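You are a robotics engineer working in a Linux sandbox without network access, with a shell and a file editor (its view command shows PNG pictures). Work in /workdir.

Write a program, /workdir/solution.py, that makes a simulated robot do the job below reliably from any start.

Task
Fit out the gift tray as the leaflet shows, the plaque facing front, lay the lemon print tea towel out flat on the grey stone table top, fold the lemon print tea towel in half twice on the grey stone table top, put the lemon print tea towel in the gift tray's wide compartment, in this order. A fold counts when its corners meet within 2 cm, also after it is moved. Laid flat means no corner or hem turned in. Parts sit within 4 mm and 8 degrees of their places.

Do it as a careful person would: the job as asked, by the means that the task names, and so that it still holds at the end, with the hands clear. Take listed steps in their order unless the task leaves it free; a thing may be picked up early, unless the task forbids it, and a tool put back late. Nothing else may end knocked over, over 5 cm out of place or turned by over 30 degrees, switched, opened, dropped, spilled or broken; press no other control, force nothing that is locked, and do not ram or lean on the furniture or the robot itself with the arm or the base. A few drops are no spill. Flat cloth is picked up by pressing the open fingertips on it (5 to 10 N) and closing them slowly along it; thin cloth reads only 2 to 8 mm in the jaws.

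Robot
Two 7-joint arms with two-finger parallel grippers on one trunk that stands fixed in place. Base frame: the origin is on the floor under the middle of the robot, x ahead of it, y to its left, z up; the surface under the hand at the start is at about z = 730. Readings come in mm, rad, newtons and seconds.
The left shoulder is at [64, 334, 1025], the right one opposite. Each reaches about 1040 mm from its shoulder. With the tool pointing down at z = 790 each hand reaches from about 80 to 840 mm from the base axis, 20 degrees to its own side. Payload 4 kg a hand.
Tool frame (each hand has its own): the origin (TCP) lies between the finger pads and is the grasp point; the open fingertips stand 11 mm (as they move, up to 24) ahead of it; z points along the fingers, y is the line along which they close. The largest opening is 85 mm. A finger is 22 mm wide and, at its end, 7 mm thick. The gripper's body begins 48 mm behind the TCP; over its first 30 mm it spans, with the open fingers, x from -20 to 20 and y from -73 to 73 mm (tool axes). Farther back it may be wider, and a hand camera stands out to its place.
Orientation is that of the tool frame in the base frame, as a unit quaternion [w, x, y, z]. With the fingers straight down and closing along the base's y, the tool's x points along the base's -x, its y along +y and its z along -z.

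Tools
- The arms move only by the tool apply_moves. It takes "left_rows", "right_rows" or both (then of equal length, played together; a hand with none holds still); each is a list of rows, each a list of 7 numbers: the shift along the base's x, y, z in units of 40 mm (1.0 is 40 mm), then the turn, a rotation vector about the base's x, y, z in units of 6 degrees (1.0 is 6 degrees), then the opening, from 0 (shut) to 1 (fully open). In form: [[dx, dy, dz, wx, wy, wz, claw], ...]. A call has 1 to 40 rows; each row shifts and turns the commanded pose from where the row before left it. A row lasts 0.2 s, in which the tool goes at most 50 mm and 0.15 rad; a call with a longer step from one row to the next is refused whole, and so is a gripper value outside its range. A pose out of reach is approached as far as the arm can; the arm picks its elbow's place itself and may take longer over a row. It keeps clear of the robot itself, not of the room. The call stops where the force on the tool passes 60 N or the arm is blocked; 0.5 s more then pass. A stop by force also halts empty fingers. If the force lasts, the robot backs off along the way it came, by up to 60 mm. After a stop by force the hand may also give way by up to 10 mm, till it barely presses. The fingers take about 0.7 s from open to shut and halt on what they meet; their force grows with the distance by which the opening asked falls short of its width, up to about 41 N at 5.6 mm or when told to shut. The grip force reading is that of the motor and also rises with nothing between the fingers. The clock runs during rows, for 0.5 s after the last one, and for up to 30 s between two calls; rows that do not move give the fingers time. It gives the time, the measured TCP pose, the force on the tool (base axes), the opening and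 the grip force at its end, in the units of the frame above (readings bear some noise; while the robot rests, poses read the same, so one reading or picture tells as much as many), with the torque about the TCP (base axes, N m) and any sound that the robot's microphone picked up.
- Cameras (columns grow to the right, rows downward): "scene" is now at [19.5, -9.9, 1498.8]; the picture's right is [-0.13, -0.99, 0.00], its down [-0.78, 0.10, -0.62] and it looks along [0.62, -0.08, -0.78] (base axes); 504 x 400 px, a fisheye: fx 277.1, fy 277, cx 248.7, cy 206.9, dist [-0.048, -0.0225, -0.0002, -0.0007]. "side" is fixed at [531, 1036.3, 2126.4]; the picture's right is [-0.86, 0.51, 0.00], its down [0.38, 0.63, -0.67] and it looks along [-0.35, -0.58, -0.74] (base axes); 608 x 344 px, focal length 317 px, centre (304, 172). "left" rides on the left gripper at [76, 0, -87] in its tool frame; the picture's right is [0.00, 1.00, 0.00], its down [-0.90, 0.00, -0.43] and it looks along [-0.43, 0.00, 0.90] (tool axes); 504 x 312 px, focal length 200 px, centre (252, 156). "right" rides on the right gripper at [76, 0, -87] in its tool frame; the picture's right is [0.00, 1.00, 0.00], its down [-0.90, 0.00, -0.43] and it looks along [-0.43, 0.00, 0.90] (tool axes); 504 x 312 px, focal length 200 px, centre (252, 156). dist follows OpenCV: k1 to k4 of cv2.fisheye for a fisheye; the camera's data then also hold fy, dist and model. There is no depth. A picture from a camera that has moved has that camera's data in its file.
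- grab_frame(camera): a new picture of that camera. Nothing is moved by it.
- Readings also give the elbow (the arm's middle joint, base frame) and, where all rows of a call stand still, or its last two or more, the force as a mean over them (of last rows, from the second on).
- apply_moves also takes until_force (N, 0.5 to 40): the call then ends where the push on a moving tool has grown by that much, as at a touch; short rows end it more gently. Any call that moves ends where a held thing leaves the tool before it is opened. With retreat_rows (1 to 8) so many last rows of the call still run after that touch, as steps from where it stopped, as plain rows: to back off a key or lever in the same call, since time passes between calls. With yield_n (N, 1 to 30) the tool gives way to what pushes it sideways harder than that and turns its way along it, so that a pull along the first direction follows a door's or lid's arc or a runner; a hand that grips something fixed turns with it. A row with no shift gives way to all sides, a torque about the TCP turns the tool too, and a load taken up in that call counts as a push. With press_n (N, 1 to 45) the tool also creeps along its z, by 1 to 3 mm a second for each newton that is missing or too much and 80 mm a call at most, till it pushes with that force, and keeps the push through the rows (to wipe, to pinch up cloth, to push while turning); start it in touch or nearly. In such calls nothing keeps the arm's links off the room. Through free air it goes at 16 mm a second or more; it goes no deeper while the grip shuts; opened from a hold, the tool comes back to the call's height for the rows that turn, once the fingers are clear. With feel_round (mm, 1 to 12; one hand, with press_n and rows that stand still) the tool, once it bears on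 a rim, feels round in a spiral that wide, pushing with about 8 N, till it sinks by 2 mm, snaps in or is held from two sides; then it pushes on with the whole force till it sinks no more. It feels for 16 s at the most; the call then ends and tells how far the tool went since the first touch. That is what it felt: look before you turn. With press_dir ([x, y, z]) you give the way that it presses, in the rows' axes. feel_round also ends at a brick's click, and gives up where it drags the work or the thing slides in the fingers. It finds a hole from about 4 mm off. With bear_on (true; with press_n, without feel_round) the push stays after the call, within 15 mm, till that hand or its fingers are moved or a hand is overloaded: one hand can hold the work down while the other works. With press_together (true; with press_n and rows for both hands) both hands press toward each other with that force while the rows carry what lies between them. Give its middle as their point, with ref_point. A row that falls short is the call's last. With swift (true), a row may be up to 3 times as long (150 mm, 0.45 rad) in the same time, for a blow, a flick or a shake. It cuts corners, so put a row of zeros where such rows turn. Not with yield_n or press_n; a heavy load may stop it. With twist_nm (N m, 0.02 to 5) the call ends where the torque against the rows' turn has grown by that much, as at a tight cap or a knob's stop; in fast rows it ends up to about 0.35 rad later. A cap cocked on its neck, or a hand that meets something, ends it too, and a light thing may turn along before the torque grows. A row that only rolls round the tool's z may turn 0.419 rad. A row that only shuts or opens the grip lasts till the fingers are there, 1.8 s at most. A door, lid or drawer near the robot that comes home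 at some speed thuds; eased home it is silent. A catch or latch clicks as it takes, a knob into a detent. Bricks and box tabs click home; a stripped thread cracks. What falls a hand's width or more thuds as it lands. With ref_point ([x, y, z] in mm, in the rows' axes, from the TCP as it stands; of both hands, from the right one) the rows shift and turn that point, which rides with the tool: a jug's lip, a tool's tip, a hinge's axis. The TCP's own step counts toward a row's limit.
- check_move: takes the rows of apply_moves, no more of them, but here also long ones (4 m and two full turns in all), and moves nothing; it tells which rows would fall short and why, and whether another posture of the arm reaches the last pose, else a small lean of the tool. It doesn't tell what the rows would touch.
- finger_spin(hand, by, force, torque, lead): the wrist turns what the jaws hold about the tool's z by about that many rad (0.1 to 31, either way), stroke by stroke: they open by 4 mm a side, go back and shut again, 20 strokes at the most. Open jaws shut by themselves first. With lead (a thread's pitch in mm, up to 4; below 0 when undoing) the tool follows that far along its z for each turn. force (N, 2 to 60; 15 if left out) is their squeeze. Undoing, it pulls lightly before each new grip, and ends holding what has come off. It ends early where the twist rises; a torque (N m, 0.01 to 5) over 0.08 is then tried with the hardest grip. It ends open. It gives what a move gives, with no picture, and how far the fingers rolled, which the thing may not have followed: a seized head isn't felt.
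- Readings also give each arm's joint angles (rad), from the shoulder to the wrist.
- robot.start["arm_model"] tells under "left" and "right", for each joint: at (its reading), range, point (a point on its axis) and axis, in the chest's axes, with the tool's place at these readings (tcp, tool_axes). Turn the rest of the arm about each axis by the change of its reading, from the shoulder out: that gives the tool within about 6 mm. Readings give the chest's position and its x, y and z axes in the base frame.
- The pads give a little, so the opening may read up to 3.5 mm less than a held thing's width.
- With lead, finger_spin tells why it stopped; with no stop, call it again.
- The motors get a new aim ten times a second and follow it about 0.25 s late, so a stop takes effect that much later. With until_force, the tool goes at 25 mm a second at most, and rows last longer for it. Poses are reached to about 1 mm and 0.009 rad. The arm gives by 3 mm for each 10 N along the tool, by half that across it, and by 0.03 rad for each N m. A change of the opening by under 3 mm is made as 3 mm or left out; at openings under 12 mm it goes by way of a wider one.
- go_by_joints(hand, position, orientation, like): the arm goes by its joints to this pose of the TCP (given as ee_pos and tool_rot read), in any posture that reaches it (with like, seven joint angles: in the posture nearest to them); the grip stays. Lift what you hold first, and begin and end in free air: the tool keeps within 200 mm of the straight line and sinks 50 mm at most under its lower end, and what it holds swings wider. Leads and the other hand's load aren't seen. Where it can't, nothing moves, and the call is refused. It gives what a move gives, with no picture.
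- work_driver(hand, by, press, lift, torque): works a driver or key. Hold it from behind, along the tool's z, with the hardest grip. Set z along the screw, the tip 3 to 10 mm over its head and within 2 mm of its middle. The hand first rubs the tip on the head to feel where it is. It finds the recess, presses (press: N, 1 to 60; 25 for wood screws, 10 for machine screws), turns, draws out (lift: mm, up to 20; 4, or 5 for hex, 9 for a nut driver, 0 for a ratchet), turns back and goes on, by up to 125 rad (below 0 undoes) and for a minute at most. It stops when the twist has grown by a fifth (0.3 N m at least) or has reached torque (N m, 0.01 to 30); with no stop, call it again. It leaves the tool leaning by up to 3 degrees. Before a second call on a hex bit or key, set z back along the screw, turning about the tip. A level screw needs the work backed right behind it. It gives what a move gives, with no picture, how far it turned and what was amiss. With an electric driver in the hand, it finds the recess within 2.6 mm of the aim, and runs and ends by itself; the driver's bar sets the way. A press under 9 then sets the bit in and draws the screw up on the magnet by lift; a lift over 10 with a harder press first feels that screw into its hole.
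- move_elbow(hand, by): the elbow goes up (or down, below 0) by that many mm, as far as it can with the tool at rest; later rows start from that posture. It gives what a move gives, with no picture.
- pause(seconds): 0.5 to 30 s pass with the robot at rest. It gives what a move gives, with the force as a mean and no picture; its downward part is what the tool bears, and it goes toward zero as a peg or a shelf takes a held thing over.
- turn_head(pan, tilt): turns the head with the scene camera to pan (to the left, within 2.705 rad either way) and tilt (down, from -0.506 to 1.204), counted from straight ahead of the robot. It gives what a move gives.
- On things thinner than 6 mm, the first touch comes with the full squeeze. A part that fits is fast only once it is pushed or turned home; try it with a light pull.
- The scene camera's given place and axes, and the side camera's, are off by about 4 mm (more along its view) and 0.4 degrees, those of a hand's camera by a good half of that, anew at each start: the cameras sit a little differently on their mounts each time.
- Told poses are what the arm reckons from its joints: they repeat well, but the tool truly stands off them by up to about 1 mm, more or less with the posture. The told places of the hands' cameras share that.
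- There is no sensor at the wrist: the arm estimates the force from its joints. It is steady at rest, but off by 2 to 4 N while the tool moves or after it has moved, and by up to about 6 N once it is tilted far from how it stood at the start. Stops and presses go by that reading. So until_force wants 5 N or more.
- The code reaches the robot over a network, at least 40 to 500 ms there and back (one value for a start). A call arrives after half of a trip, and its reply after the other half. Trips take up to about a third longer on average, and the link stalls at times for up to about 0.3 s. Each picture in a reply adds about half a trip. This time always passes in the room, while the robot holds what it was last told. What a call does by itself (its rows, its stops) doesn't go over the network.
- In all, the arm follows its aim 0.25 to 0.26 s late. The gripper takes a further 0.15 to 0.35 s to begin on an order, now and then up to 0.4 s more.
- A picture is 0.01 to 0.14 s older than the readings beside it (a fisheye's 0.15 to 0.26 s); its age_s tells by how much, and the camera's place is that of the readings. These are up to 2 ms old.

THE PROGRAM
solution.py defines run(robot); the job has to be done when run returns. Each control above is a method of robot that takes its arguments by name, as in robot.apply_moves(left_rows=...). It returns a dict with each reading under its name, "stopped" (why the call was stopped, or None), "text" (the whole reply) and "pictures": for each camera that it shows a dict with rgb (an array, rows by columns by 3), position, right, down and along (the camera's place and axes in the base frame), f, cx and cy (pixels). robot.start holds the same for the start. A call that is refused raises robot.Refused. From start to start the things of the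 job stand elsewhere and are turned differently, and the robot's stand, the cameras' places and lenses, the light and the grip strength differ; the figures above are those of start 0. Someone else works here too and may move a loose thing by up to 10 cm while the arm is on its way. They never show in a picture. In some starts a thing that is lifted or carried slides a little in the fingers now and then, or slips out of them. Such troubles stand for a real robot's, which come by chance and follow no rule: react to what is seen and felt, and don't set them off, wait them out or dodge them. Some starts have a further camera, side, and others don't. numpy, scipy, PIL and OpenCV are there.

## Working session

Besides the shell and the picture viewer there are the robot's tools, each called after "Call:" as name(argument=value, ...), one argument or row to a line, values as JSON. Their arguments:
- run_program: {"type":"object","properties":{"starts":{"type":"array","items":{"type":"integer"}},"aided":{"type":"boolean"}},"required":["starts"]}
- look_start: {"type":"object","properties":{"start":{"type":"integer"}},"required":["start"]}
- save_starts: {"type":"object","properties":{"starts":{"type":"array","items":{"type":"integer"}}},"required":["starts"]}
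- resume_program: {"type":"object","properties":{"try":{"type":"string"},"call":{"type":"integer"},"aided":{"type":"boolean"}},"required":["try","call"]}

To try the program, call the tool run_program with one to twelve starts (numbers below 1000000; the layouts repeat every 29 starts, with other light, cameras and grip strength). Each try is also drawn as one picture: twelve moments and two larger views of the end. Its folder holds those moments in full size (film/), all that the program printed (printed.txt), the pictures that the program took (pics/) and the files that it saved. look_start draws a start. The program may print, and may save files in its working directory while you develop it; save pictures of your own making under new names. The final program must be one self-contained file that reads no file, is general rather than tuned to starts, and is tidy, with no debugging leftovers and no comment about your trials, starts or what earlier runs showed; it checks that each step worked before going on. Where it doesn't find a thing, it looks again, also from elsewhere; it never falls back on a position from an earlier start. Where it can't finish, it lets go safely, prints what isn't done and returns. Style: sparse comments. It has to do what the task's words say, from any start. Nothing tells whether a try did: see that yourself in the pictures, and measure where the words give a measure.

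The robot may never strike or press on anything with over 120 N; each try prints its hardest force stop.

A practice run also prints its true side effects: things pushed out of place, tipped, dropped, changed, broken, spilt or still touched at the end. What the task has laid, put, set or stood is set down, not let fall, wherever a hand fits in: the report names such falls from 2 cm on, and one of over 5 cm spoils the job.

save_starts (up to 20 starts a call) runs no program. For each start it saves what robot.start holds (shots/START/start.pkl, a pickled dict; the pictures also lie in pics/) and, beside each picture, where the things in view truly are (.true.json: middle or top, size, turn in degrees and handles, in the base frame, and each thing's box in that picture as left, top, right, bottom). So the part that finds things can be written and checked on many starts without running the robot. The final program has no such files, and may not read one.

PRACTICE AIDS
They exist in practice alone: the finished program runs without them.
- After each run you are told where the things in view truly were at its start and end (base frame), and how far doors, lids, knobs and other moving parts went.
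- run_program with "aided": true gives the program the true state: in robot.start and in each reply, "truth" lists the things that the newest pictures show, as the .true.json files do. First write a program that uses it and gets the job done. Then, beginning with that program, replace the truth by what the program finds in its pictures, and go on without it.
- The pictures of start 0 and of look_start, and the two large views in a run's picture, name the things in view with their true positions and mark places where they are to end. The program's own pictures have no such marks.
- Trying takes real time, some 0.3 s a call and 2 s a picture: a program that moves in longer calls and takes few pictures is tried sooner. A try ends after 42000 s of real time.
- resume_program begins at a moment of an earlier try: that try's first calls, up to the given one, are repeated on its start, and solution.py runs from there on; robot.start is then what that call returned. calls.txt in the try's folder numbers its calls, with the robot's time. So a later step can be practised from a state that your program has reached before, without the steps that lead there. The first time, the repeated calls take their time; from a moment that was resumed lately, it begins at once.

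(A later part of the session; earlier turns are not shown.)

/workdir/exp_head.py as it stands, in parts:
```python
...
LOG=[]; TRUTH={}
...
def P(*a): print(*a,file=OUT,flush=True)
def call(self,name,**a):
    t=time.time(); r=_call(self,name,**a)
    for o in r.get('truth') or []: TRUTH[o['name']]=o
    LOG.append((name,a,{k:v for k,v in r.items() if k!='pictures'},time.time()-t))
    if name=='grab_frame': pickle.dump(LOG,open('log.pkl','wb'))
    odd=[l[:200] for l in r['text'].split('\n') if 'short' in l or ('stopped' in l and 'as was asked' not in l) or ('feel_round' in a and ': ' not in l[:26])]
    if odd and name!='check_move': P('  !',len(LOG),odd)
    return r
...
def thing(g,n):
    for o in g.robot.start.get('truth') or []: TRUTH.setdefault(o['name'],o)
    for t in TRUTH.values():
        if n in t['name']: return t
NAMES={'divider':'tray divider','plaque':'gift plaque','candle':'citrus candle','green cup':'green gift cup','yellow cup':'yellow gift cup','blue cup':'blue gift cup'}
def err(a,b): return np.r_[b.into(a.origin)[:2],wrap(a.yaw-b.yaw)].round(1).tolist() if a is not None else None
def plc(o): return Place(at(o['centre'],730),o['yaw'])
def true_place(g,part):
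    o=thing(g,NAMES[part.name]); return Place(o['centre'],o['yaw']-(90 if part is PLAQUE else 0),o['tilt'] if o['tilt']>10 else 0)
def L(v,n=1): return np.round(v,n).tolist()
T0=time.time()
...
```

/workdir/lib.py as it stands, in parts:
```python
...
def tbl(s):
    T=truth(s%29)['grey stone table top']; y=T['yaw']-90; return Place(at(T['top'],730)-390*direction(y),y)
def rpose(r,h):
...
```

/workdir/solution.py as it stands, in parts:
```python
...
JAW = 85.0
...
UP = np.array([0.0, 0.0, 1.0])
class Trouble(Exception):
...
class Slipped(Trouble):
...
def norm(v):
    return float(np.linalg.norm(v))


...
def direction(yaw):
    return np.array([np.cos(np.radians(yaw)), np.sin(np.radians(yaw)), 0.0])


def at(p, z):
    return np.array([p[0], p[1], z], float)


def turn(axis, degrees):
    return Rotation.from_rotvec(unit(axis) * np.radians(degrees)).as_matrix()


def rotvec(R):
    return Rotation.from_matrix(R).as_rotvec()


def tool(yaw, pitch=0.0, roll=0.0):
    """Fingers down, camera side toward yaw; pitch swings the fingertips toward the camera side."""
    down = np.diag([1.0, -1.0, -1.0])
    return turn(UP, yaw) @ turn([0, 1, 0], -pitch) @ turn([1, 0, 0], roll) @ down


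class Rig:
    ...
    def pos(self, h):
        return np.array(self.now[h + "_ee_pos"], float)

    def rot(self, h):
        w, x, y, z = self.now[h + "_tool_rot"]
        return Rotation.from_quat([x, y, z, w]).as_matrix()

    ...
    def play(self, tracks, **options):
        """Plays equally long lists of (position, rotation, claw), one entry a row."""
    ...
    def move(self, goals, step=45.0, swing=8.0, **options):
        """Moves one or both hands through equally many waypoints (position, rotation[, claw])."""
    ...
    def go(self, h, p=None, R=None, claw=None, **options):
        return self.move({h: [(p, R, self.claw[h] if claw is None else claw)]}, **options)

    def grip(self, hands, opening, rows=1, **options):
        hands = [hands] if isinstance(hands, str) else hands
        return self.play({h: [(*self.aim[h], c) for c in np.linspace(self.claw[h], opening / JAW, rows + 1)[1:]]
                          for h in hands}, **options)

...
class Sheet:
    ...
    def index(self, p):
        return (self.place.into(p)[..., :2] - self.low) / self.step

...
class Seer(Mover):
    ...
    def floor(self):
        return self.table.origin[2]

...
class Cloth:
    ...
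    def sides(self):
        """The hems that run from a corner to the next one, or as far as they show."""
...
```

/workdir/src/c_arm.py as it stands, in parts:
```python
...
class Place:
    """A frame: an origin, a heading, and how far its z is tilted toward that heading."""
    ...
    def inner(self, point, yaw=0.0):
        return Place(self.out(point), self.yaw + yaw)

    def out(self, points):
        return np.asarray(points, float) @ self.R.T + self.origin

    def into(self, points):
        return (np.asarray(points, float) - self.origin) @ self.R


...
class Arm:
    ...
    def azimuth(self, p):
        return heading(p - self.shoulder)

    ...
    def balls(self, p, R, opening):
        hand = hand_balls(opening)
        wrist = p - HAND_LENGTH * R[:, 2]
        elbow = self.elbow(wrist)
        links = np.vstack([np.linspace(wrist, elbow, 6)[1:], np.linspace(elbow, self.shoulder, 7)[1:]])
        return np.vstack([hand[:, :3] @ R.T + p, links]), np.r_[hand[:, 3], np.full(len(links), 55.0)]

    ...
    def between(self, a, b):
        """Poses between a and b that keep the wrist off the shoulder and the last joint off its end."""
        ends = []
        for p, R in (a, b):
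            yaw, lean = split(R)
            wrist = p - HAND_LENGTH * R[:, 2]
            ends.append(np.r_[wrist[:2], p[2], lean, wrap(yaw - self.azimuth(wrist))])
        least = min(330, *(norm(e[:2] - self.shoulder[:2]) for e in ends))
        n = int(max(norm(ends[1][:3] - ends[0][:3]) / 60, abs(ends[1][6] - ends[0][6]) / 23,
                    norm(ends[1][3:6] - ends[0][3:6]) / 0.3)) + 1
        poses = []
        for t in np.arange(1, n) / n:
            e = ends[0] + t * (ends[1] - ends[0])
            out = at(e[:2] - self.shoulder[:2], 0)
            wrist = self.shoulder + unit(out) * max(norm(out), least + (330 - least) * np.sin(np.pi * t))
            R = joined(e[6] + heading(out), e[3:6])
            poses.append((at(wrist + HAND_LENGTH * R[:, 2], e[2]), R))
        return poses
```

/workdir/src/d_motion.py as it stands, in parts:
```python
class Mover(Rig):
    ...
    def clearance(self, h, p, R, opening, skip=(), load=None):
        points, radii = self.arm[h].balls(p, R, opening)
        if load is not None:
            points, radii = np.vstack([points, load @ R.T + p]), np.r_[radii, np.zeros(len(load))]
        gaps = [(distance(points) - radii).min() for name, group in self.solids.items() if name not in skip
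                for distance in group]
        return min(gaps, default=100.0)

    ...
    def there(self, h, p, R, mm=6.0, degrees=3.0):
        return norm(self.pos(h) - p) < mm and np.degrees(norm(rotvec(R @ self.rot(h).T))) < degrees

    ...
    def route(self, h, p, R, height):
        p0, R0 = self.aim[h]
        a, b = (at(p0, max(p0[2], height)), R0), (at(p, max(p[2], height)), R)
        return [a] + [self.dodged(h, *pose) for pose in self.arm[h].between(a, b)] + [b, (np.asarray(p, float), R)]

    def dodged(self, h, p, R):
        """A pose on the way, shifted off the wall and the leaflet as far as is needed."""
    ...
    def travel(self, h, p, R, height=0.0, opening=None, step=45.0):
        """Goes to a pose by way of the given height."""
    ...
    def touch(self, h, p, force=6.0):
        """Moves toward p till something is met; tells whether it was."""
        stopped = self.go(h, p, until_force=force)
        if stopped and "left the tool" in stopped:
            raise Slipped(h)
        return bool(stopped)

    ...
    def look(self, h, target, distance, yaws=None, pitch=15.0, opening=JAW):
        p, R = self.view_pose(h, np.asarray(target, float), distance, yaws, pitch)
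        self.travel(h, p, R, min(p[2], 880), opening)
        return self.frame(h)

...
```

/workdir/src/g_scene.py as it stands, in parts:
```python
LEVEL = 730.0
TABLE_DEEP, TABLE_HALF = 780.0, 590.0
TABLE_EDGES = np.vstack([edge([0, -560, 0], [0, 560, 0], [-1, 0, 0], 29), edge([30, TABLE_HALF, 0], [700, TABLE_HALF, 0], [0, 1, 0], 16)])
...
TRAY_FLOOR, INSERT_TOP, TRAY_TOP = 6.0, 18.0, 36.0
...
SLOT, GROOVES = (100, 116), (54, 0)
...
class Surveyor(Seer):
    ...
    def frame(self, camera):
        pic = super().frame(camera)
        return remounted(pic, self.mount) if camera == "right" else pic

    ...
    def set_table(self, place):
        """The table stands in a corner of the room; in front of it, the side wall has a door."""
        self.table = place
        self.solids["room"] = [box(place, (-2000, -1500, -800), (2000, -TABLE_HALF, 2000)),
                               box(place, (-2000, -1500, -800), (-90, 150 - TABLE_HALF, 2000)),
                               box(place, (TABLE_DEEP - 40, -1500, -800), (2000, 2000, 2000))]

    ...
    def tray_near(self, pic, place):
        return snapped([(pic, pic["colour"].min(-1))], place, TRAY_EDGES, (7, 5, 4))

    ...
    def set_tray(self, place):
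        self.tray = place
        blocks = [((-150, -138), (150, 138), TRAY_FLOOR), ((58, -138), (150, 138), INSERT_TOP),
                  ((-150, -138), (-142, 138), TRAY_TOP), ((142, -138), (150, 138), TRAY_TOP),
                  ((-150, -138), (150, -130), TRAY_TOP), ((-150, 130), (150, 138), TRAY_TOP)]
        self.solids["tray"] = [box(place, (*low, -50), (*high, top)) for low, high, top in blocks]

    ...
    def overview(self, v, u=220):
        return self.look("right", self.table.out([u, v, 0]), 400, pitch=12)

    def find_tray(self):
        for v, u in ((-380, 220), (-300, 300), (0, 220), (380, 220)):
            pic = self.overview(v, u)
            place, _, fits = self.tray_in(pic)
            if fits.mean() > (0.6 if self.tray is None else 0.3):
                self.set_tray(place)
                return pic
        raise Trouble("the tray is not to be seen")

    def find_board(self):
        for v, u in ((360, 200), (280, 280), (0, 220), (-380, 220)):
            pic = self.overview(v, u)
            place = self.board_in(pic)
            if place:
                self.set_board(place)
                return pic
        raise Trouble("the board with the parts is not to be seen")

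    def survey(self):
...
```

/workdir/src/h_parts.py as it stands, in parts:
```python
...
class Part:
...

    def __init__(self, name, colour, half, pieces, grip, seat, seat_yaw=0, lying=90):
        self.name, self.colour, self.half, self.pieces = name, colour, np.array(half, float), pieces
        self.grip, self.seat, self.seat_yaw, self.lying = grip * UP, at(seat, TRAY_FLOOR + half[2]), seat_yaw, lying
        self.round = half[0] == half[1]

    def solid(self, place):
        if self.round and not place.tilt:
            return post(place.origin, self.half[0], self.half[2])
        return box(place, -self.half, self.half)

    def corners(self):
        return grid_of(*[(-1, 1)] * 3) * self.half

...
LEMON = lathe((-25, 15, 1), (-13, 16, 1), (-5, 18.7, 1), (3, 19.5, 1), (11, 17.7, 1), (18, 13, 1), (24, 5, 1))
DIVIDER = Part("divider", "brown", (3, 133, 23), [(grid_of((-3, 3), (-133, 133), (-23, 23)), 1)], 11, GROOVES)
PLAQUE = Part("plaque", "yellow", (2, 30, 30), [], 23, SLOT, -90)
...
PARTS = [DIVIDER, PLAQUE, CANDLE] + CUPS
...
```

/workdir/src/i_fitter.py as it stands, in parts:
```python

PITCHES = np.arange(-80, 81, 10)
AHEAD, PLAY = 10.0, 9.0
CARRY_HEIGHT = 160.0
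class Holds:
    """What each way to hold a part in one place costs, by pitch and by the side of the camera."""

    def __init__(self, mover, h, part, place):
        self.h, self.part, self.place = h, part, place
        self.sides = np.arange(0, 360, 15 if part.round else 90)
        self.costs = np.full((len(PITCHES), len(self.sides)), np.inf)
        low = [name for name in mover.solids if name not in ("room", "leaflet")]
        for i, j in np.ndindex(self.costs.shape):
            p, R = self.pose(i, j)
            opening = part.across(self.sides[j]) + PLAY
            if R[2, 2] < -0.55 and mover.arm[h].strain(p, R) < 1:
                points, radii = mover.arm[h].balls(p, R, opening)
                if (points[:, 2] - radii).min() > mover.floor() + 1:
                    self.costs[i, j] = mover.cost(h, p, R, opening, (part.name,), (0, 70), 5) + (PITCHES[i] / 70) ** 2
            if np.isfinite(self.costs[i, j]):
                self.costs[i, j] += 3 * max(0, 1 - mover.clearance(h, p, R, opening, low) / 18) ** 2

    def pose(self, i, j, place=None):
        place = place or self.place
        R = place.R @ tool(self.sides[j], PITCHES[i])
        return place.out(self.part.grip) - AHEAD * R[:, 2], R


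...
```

View /workdir/v/a.png

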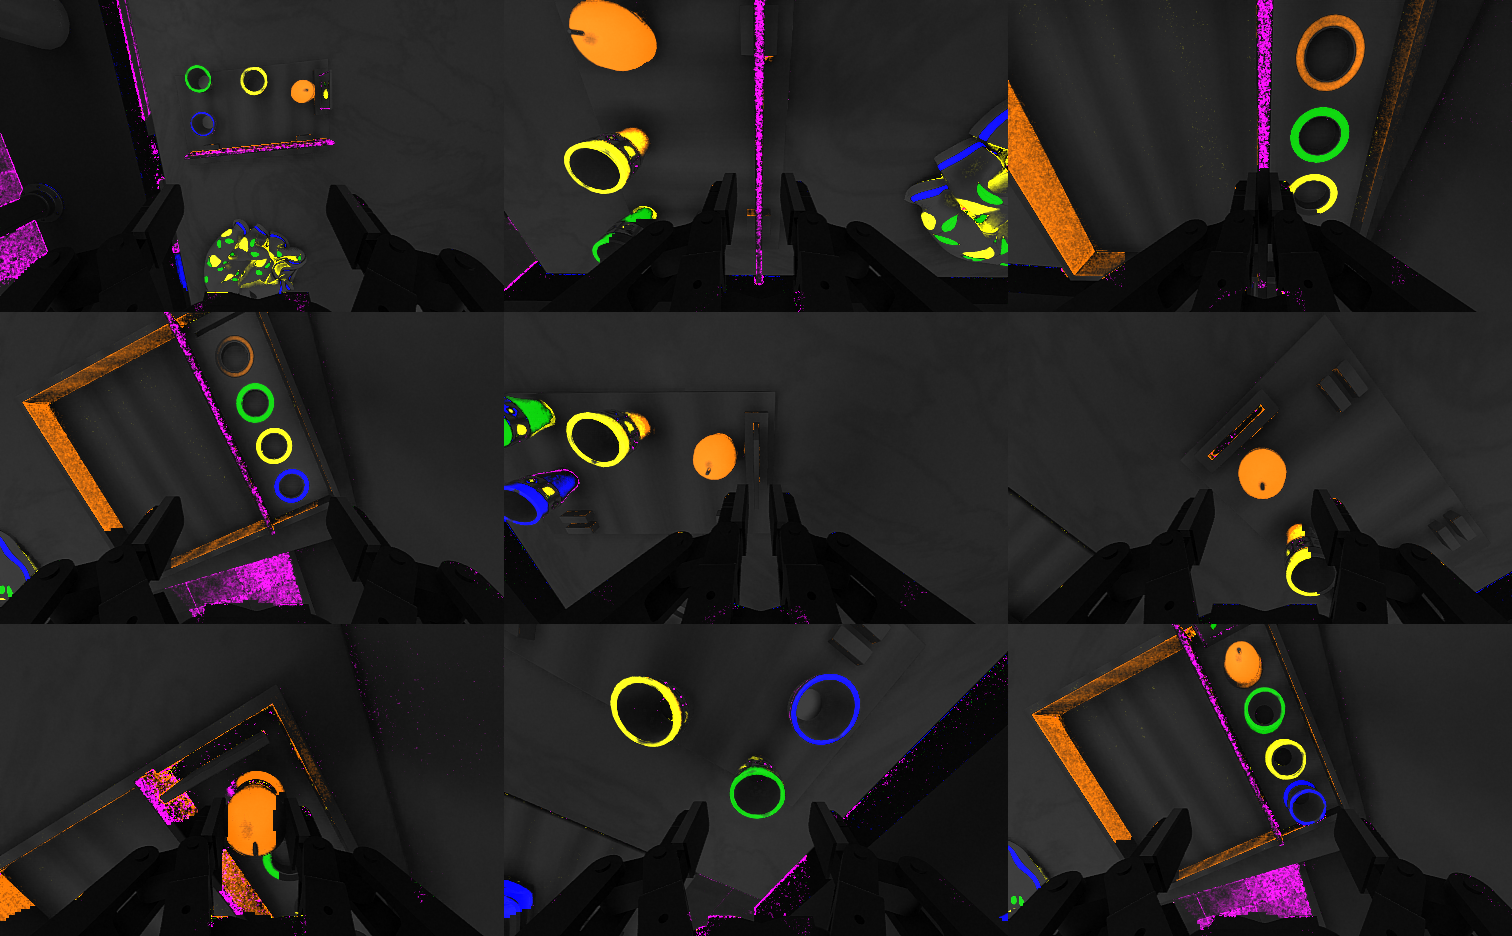

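```bash
cd /workdir && cat > ed.py <<'E'
def sub(f,a,b):
    f='/workdir/'+f; t=open(f).read(); assert t.count(a)==1,(f,a,t.count(a)); open(f,'w').write(t.replace(a,b))
def cut(f,a,z,b):
    """replace from a up to (not including) z"""
    f='/workdir/'+f; t=open(f).read(); assert t.count(a)==1,(f,a,t.count(a)); i=t.index(a); j=t.index(z,i+len(a)) if z else len(t); open(f,'w').write(t[:i]+b+t[j:])
E
python3 - <<'E'
from ed import *
sub('src/g_scene.py','TABLE_DEEP, TABLE_HALF = 780.0, 590.0','TABLE_DEEP, TABLE_HALF = 800.0, 600.0')
sub('src/g_scene.py','(-90, 150 - TABLE_HALF, 2000)','(-80, 160 - TABLE_HALF, 2000)')
sub('lib.py','390*direction','400*direction')
sub('src/g_scene.py','''        return self.look("right", self.table.out([u, v, 0]), 400, pitch=12)''','''        yaws = self.table.yaw + np.array([0, 15, -15, 30, -30, 45, -45, 60, -60])
        return self.look("right", self.table.out([u, v, 0]), 400, yaws, 12)''')
sub('src/g_scene.py','((-380, 220), (-300, 300)','((-380, 190), (-300, 300)')
sub('src/g_scene.py','((360, 200), (280, 280)','((370, 150), (280, 280)')
sub('src/c_arm.py','''        n = int(max(norm(ends[1][:3] - ends[0][:3]) / 60, abs(ends[1][6] - ends[0][6]) / 23,
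                    norm(ends[1][3:6] - ends[0][3:6]) / 0.3)) + 1
''','''        n = int(max(norm(ends[1][:3] - ends[0][:3]) / 10, abs(ends[1][6] - ends[0][6]) / 2,
                    norm(ends[1][3:6] - ends[0][3:6]) / 0.03)) + 1
''')
sub('src/d_motion.py','''        return [a] + [self.dodged(h, *pose) for pose in self.arm[h].between(a, b)] + [b, (np.asarray(p, float), R)]
''','''        fine, kept = self.arm[h].between(a, b) + [b], [a]
        for pose, (q, S) in zip(fine, fine[1:]):
            if norm(q - kept[-1][0]) > 44 or np.degrees(norm(rotvec(S @ kept[-1][1].T))) > 7.9:
                kept.append(pose)
        return [a] + [self.dodged(h, *pose) for pose in kept[1:]] + [b, (np.asarray(p, float), R)]
''')
sub('src/h_parts.py','''    def __init__(self, name, colour, half, pieces, grip, seat, seat_yaw=0, lying=90):''','''    def __init__(self, name, colour, half, pieces, grip, seat, seat_yaw=0, lying=90, sunk=(8, INSERT_TOP)):''')
sub('src/h_parts.py','''at(seat, TRAY_FLOOR + half[2]), seat_yaw, lying
        self.round = half[0] == half[1]''','''at(seat, sunk[0] + half[2]), seat_yaw, lying
        self.round, self.depth = half[0] == half[1], sunk[1] - sunk[0]''')
sub('src/h_parts.py','11, GROOVES)','11, GROOVES,\n               sunk=(TRAY_FLOOR, TRAY_TOP))')
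cut('src/i_fitter.py','    def pose(self, i, j, place=None):',None,'''    def pose(self, i, j, place=None, held=AHEAD * UP):
        place = place or self.place
        R = place.R @ tool(self.sides[j], PITCHES[i])
        return place.out(self.part.grip) - R @ held, R


def cheapest(source, target):
    """The cost of the best carry, its pitch, and its side at either end."""
    costs = source.costs[:, :, None] + target.costs[:, None, :]
    if not source.part.round:
        period = 180 if source.part is DIVIDER else 360
        costs += np.where((source.sides[:, None] - target.sides) % period, np.inf, 4 * (source.sides % 180 == 0))
    return costs.min(), *np.unravel_index(costs.argmin(), costs.shape)


class Fitter(Finder):
    """Brings the parts to their seats, with the right hand."""

    def settle(self, p, R):
        """Takes out what the arm falls short of a pose."""
        self.go(FITS, p, R)
        for _ in range(2):
            if not self.there(FITS, p, R, 0.7, 0.3):
                self.go(FITS, self.aim[FITS][0] + 0.9 * (p - self.pos(FITS)), R @ self.rot(FITS).T @ self.aim[FITS][1])

    def shift(self, by, **options):
        return self.go(FITS, self.aim[FITS][0] + by, **options)

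    def seize(self, part, place, across):
        self.grip(FITS, max(across - 5, 0))
        if not max(across - 4.5, 0.8) < self.width(FITS) < across + 3:
            raise Trouble(f"the {part.name} is not in the fingers")
        p, R = self.pose(FITS)
        self.load[FITS] = (place.out(part.corners()) - p) @ R
        self.held = (place.out(part.grip) - p) @ R * [1, 0, 1]

    def pick(self, source, i, j):
        """Tells whether the part was still there."""
        part, across = source.part, source.part.across(source.sides[j])
        p, R = source.pose(i, j)
        opening = across + max([PLAY] + [w for w in (14, 22) if self.clearance(FITS, p, R, across + w, (part.name,)) > 3])
        self.travel(FITS, p - 40 * R[:, 2], R, self.floor() + CARRY_HEIGHT, opening)
        place = self.part_near(self.frame(FITS), part, source.place)
        if place is None:
            return False
        p, R = source.pose(i, j, place)
        self.settle(p - 32 * R[:, 2], R)
        if self.touch(FITS, self.aim[FITS][0] + 32 * R[:, 2], 12):
            raise Trouble(f"the fingers meet something at the {part.name}")
        self.seize(part, place, across)
        del self.solids[part.name]
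        self.shift(24 * UP, step=12)
        return True

    def hover(self, p, R):
        width = self.width(FITS)
        self.travel(FITS, p, R, self.floor() + CARRY_HEIGHT)
        if self.width(FITS) < width - 2.5:
            raise Slipped(FITS)

    def set_down(self, p, R):
        self.hover(p + 18 * UP, R)
        self.touch(FITS, p - 3 * UP, 5)

    def release(self):
        self.grip(FITS, min(self.width(FITS) + PLAY + 1, JAW))
        self.load.pop(FITS, None)
        p, R = self.aim[FITS]
        self.move({FITS: [(p - 34 * R[:, 2], R), (p - 34 * R[:, 2] + 30 * UP, R)]}, step=18)

    def insert(self, target, i, j):
        part = target.part
        p, R = target.pose(i, j, held=self.held)
        self.hover(p + (part.depth + 40) * UP, R)
        self.hovering(self.frame(FITS), part)
        p, R = target.pose(i, j, self.tray.inner(part.seat, part.seat_yaw), self.held)
        self.settle(p + (part.depth + 10) * UP, R)
        self.touch(FITS, self.aim[FITS][0] - (part.depth + 14) * UP, 6)
        self.note("touch", self.pos(FITS) - p)
        for _ in range(2):
            if self.pos(FITS)[2] > p[2] + 2.5:
                self.play({FITS: [(*self.aim[FITS], self.claw[FITS])] * 5}, press_n=15, press_dir=[0, 0, -1], feel_round=4)
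                self.note("felt", self.pos(FITS) - p)
        self.release()

    def bench(self, part, yaw, lying=False):
        """A place in the empty compartment at which a part is set down to be taken anew."""
        return Place(self.tray.out([-46, 0, TRAY_FLOOR + part.half[0 if lying else 2]]), yaw, lying * part.lying)

    def regrip_plan(self, source, seat):
        """The best way to take a plate by its faces with one pitch and to seat it with another."""
        best = (np.inf,)
        for j in np.flatnonzero(source.sides % 180):
            pitches = source.costs[:, j].argmin(), seat.costs[:, j].argmin()
            for yaw in range(0, 360, 20):
                place = self.bench(source.part, yaw)
                cost = sum(self.cost(FITS, *source.pose(i, j, place), 14, (source.part.name,), (0, 70)) for i in pitches)
                best = min(best, (cost + source.costs[:, j].min() + seat.costs[:, j].min(), *pitches, j, yaw))
        return best

    def advance(self, part, place):
        """Takes a part to its seat, or where it can be taken better."""
        source, seat = Holds(self, part, place), Holds(self, part, self.tray.inner(part.seat, part.seat_yaw))
        if part.round and place.tilt:
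            return self.stand_up(source)
        cost, i, j, k = cheapest(source, seat)
        detour = (np.inf,) if part.round or place.tilt or cost < 2 else self.regrip_plan(source, seat)
        self.planned(part, cost, i, j, k, detour)
        if detour[0] + 1.5 < cost:
            _, first, second, j, yaw = detour
            bench = self.bench(part, yaw)
            if self.pick(source, first, j):
                self.set_down(*source.pose(first, j, bench, self.held))
                bench.origin[:2] = (self.pos(FITS) + self.rot(FITS) @ self.held)[:2]
                self.grip(FITS, 13)
                self.settle(*source.pose(second, j, bench))
                self.seize(part, bench, 2 * part.half[0])
                self.insert(seat, second, j)
        elif np.isinf(cost):
            raise Trouble(f"the {part.name} cannot be reached")
        elif self.pick(source, i, j):
            self.insert(seat, i, k)

    def stand_up(self, source):
        """A part that lies with its foot toward the arm is first laid the other way round."""
        part = source.part
        target = Holds(self, part, self.bench(part, 0))
        if cheapest(source, target)[0] > 3.5 and norm(source.place.origin - target.place.origin) > 60:
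            target = Holds(self, part, self.bench(part, self.arm[FITS].azimuth(target.place.origin) + 180, True))
        cost, i, j, k = cheapest(source, target)
        self.planned(part, cost, i, j, k, ("tilt", target.place.tilt))
        if np.isinf(cost):
            raise Trouble(f"the {part.name} cannot be stood up")
        if self.pick(source, i, j):
            self.set_down(*target.pose(i, k, held=self.held))
            self.release()
''')
sub('src/i_fitter.py','''    def __init__(self, mover, h, part, place):
        self.h, self.part, self.place = h, part, place''','''    def __init__(self, mover, part, place, h=FITS):
        self.part, self.place = part, place''')
sub('src/i_fitter.py','PITCHES = np','FITS = "right"\nPITCHES = np')
E
cat > x2.py <<'E'
class X(Fitter):
    def note(s,m,v): P('   ',m,L(v@s.tray.R),'w',s.width('right'),'c',len(LOG))
    def part_near(s,pic,part,place):
        q=true_place(s,part); LOG[-1][2]['tag']=('near',part.name,place)
        if norm(q.origin-place.origin)>4: P('    MOVED',L(q.origin-place.origin)); return None
        return place
    def planned(s,part,c,i,j,k,d): P(part.name,'cost %.1f'%c,PITCHES[i],j,k,[x if isinstance(x,str) else round(float(x),1) for x in d],'t',s.now['time'])
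    def hovering(s,pic,part):
        LOG[-1][2]['tag']=('hover',part.name,s.held,s.tray)
        pl,_,fits=s.tray_near(pic,s.tray); P('    hover tray',err(pl,s.tray),L(fits.mean(),2))
        if fits.mean()>.3: s.set_tray(pl)
_dump=pickle.dump
def dump(o,f):
    for e in o:
        if 'tag' in e[2]: e[2]['tag']=tuple((x.origin,x.yaw,x.tilt) if isinstance(x,Place) else x for x in e[2]['tag'])
    _dump(o,f)
pickle.dump=dump
@guarded
def run(robot):
    g=X(robot); g.survey(); LOG[-1][2]['mount']=g.mount
    T=thing(g,'table top'); y=T['yaw']-90
    P('table',err(g.table,Place(at(T['top'],730)-400*direction(y),y)),'leaflet',err(g.leaflet,plc(thing(g,'leaflet'))),'tray',err(g.tray,plc(thing(g,'wooden gift'))),'mount',L(g.mount,2),'t',g.now['time'])
    g.find_board(); P('board',err(g.board,plc(thing(g,'cup board'))))
    def where(p):
        q=true_place(g,p); n={DIVIDER:g.board.inner([60,0,31]),PLAQUE:g.board.inner([-27.6,121.5,38],-90)}.get(p,q)
        return n if norm(n.origin-q.origin)<5 else q
    for p in PARTS: g.solids[p.name]=[p.solid(where(p))]
    for part in PARTS:
        for attempt in range(4):
            pl=where(part); g.solids[part.name]=[part.solid(pl)]
            try:
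                if part is PLAQUE: g.look('right',pl.origin,190,yaws=[pl.yaw+180+d for d in (0,20,-20,40,-40)],pitch=50); LOG[-1][2]['tag']=('face',)
                g.advance(part,pl)
            except Trouble as e:
                P('  trouble',repr(e),g.width('right'),'at',L(g.table.into(g.pos('right')),0)); g.release(); g.overview(g.table.into(g.pos('right'))[1]); LOG[-1][2]['tag']=('lost',part.name)
            pic=g.look('right',g.tray.out([60,0,18]),280); LOG[-1][2]['tag']=('after',part.name); q,_,fits=g.tray_near(pic,g.tray)
            o=thing(g,NAMES[part.name]); d=plc(thing(g,'wooden gift')).into(o['centre'])-part.seat; P('    after tray',err(q,g.tray),L(fits.mean(),2),'result',L(d),o['tilt'])
            if fits.mean()>.4: g.set_tray(q)
            else: g.find_tray()
            g.solids[part.name]=[part.solid(true_place(g,part))]
            if norm(d)<4 or (o['tilt']>10 and not part.round): break
    if T['top'][1]>-120:
        R=tool(g.table.yaw,0,0)@turn([1,0,0],35); R=R if g.table.into(g.table.origin+R[:,2])[1]<0 else tool(g.table.yaw)@turn([1,0,0],-35)
        g.travel('right',g.table.out([250,-540,150]),R,900,0); hit=g.touch('right',g.table.out([250,-640,150]),5); b,r=g.arm['right'].balls(*g.pose('right'),0)
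        P('wall',hit,L((g.table.into(b)[:,1]-r).min()))
    P('t',g.now['time'],'real %.0f'%(time.time()-T0))
E
sed -i "s/ or ('feel_round' in a and ': ' not in l\[:26\])//; s/l\[:200\]/l[:130]/" exp_head.py
cat src/[a-y]_*.py exp_head.py x2.py > solution.py; python3 -c "
import runpy,os; os.chdir('/tmp'); runpy.run_path('/workdir/solution.py')"; python3 -m pyflakes solution.py 2>&1 | head
```

```text
python3.13: No module named pyflakes
```

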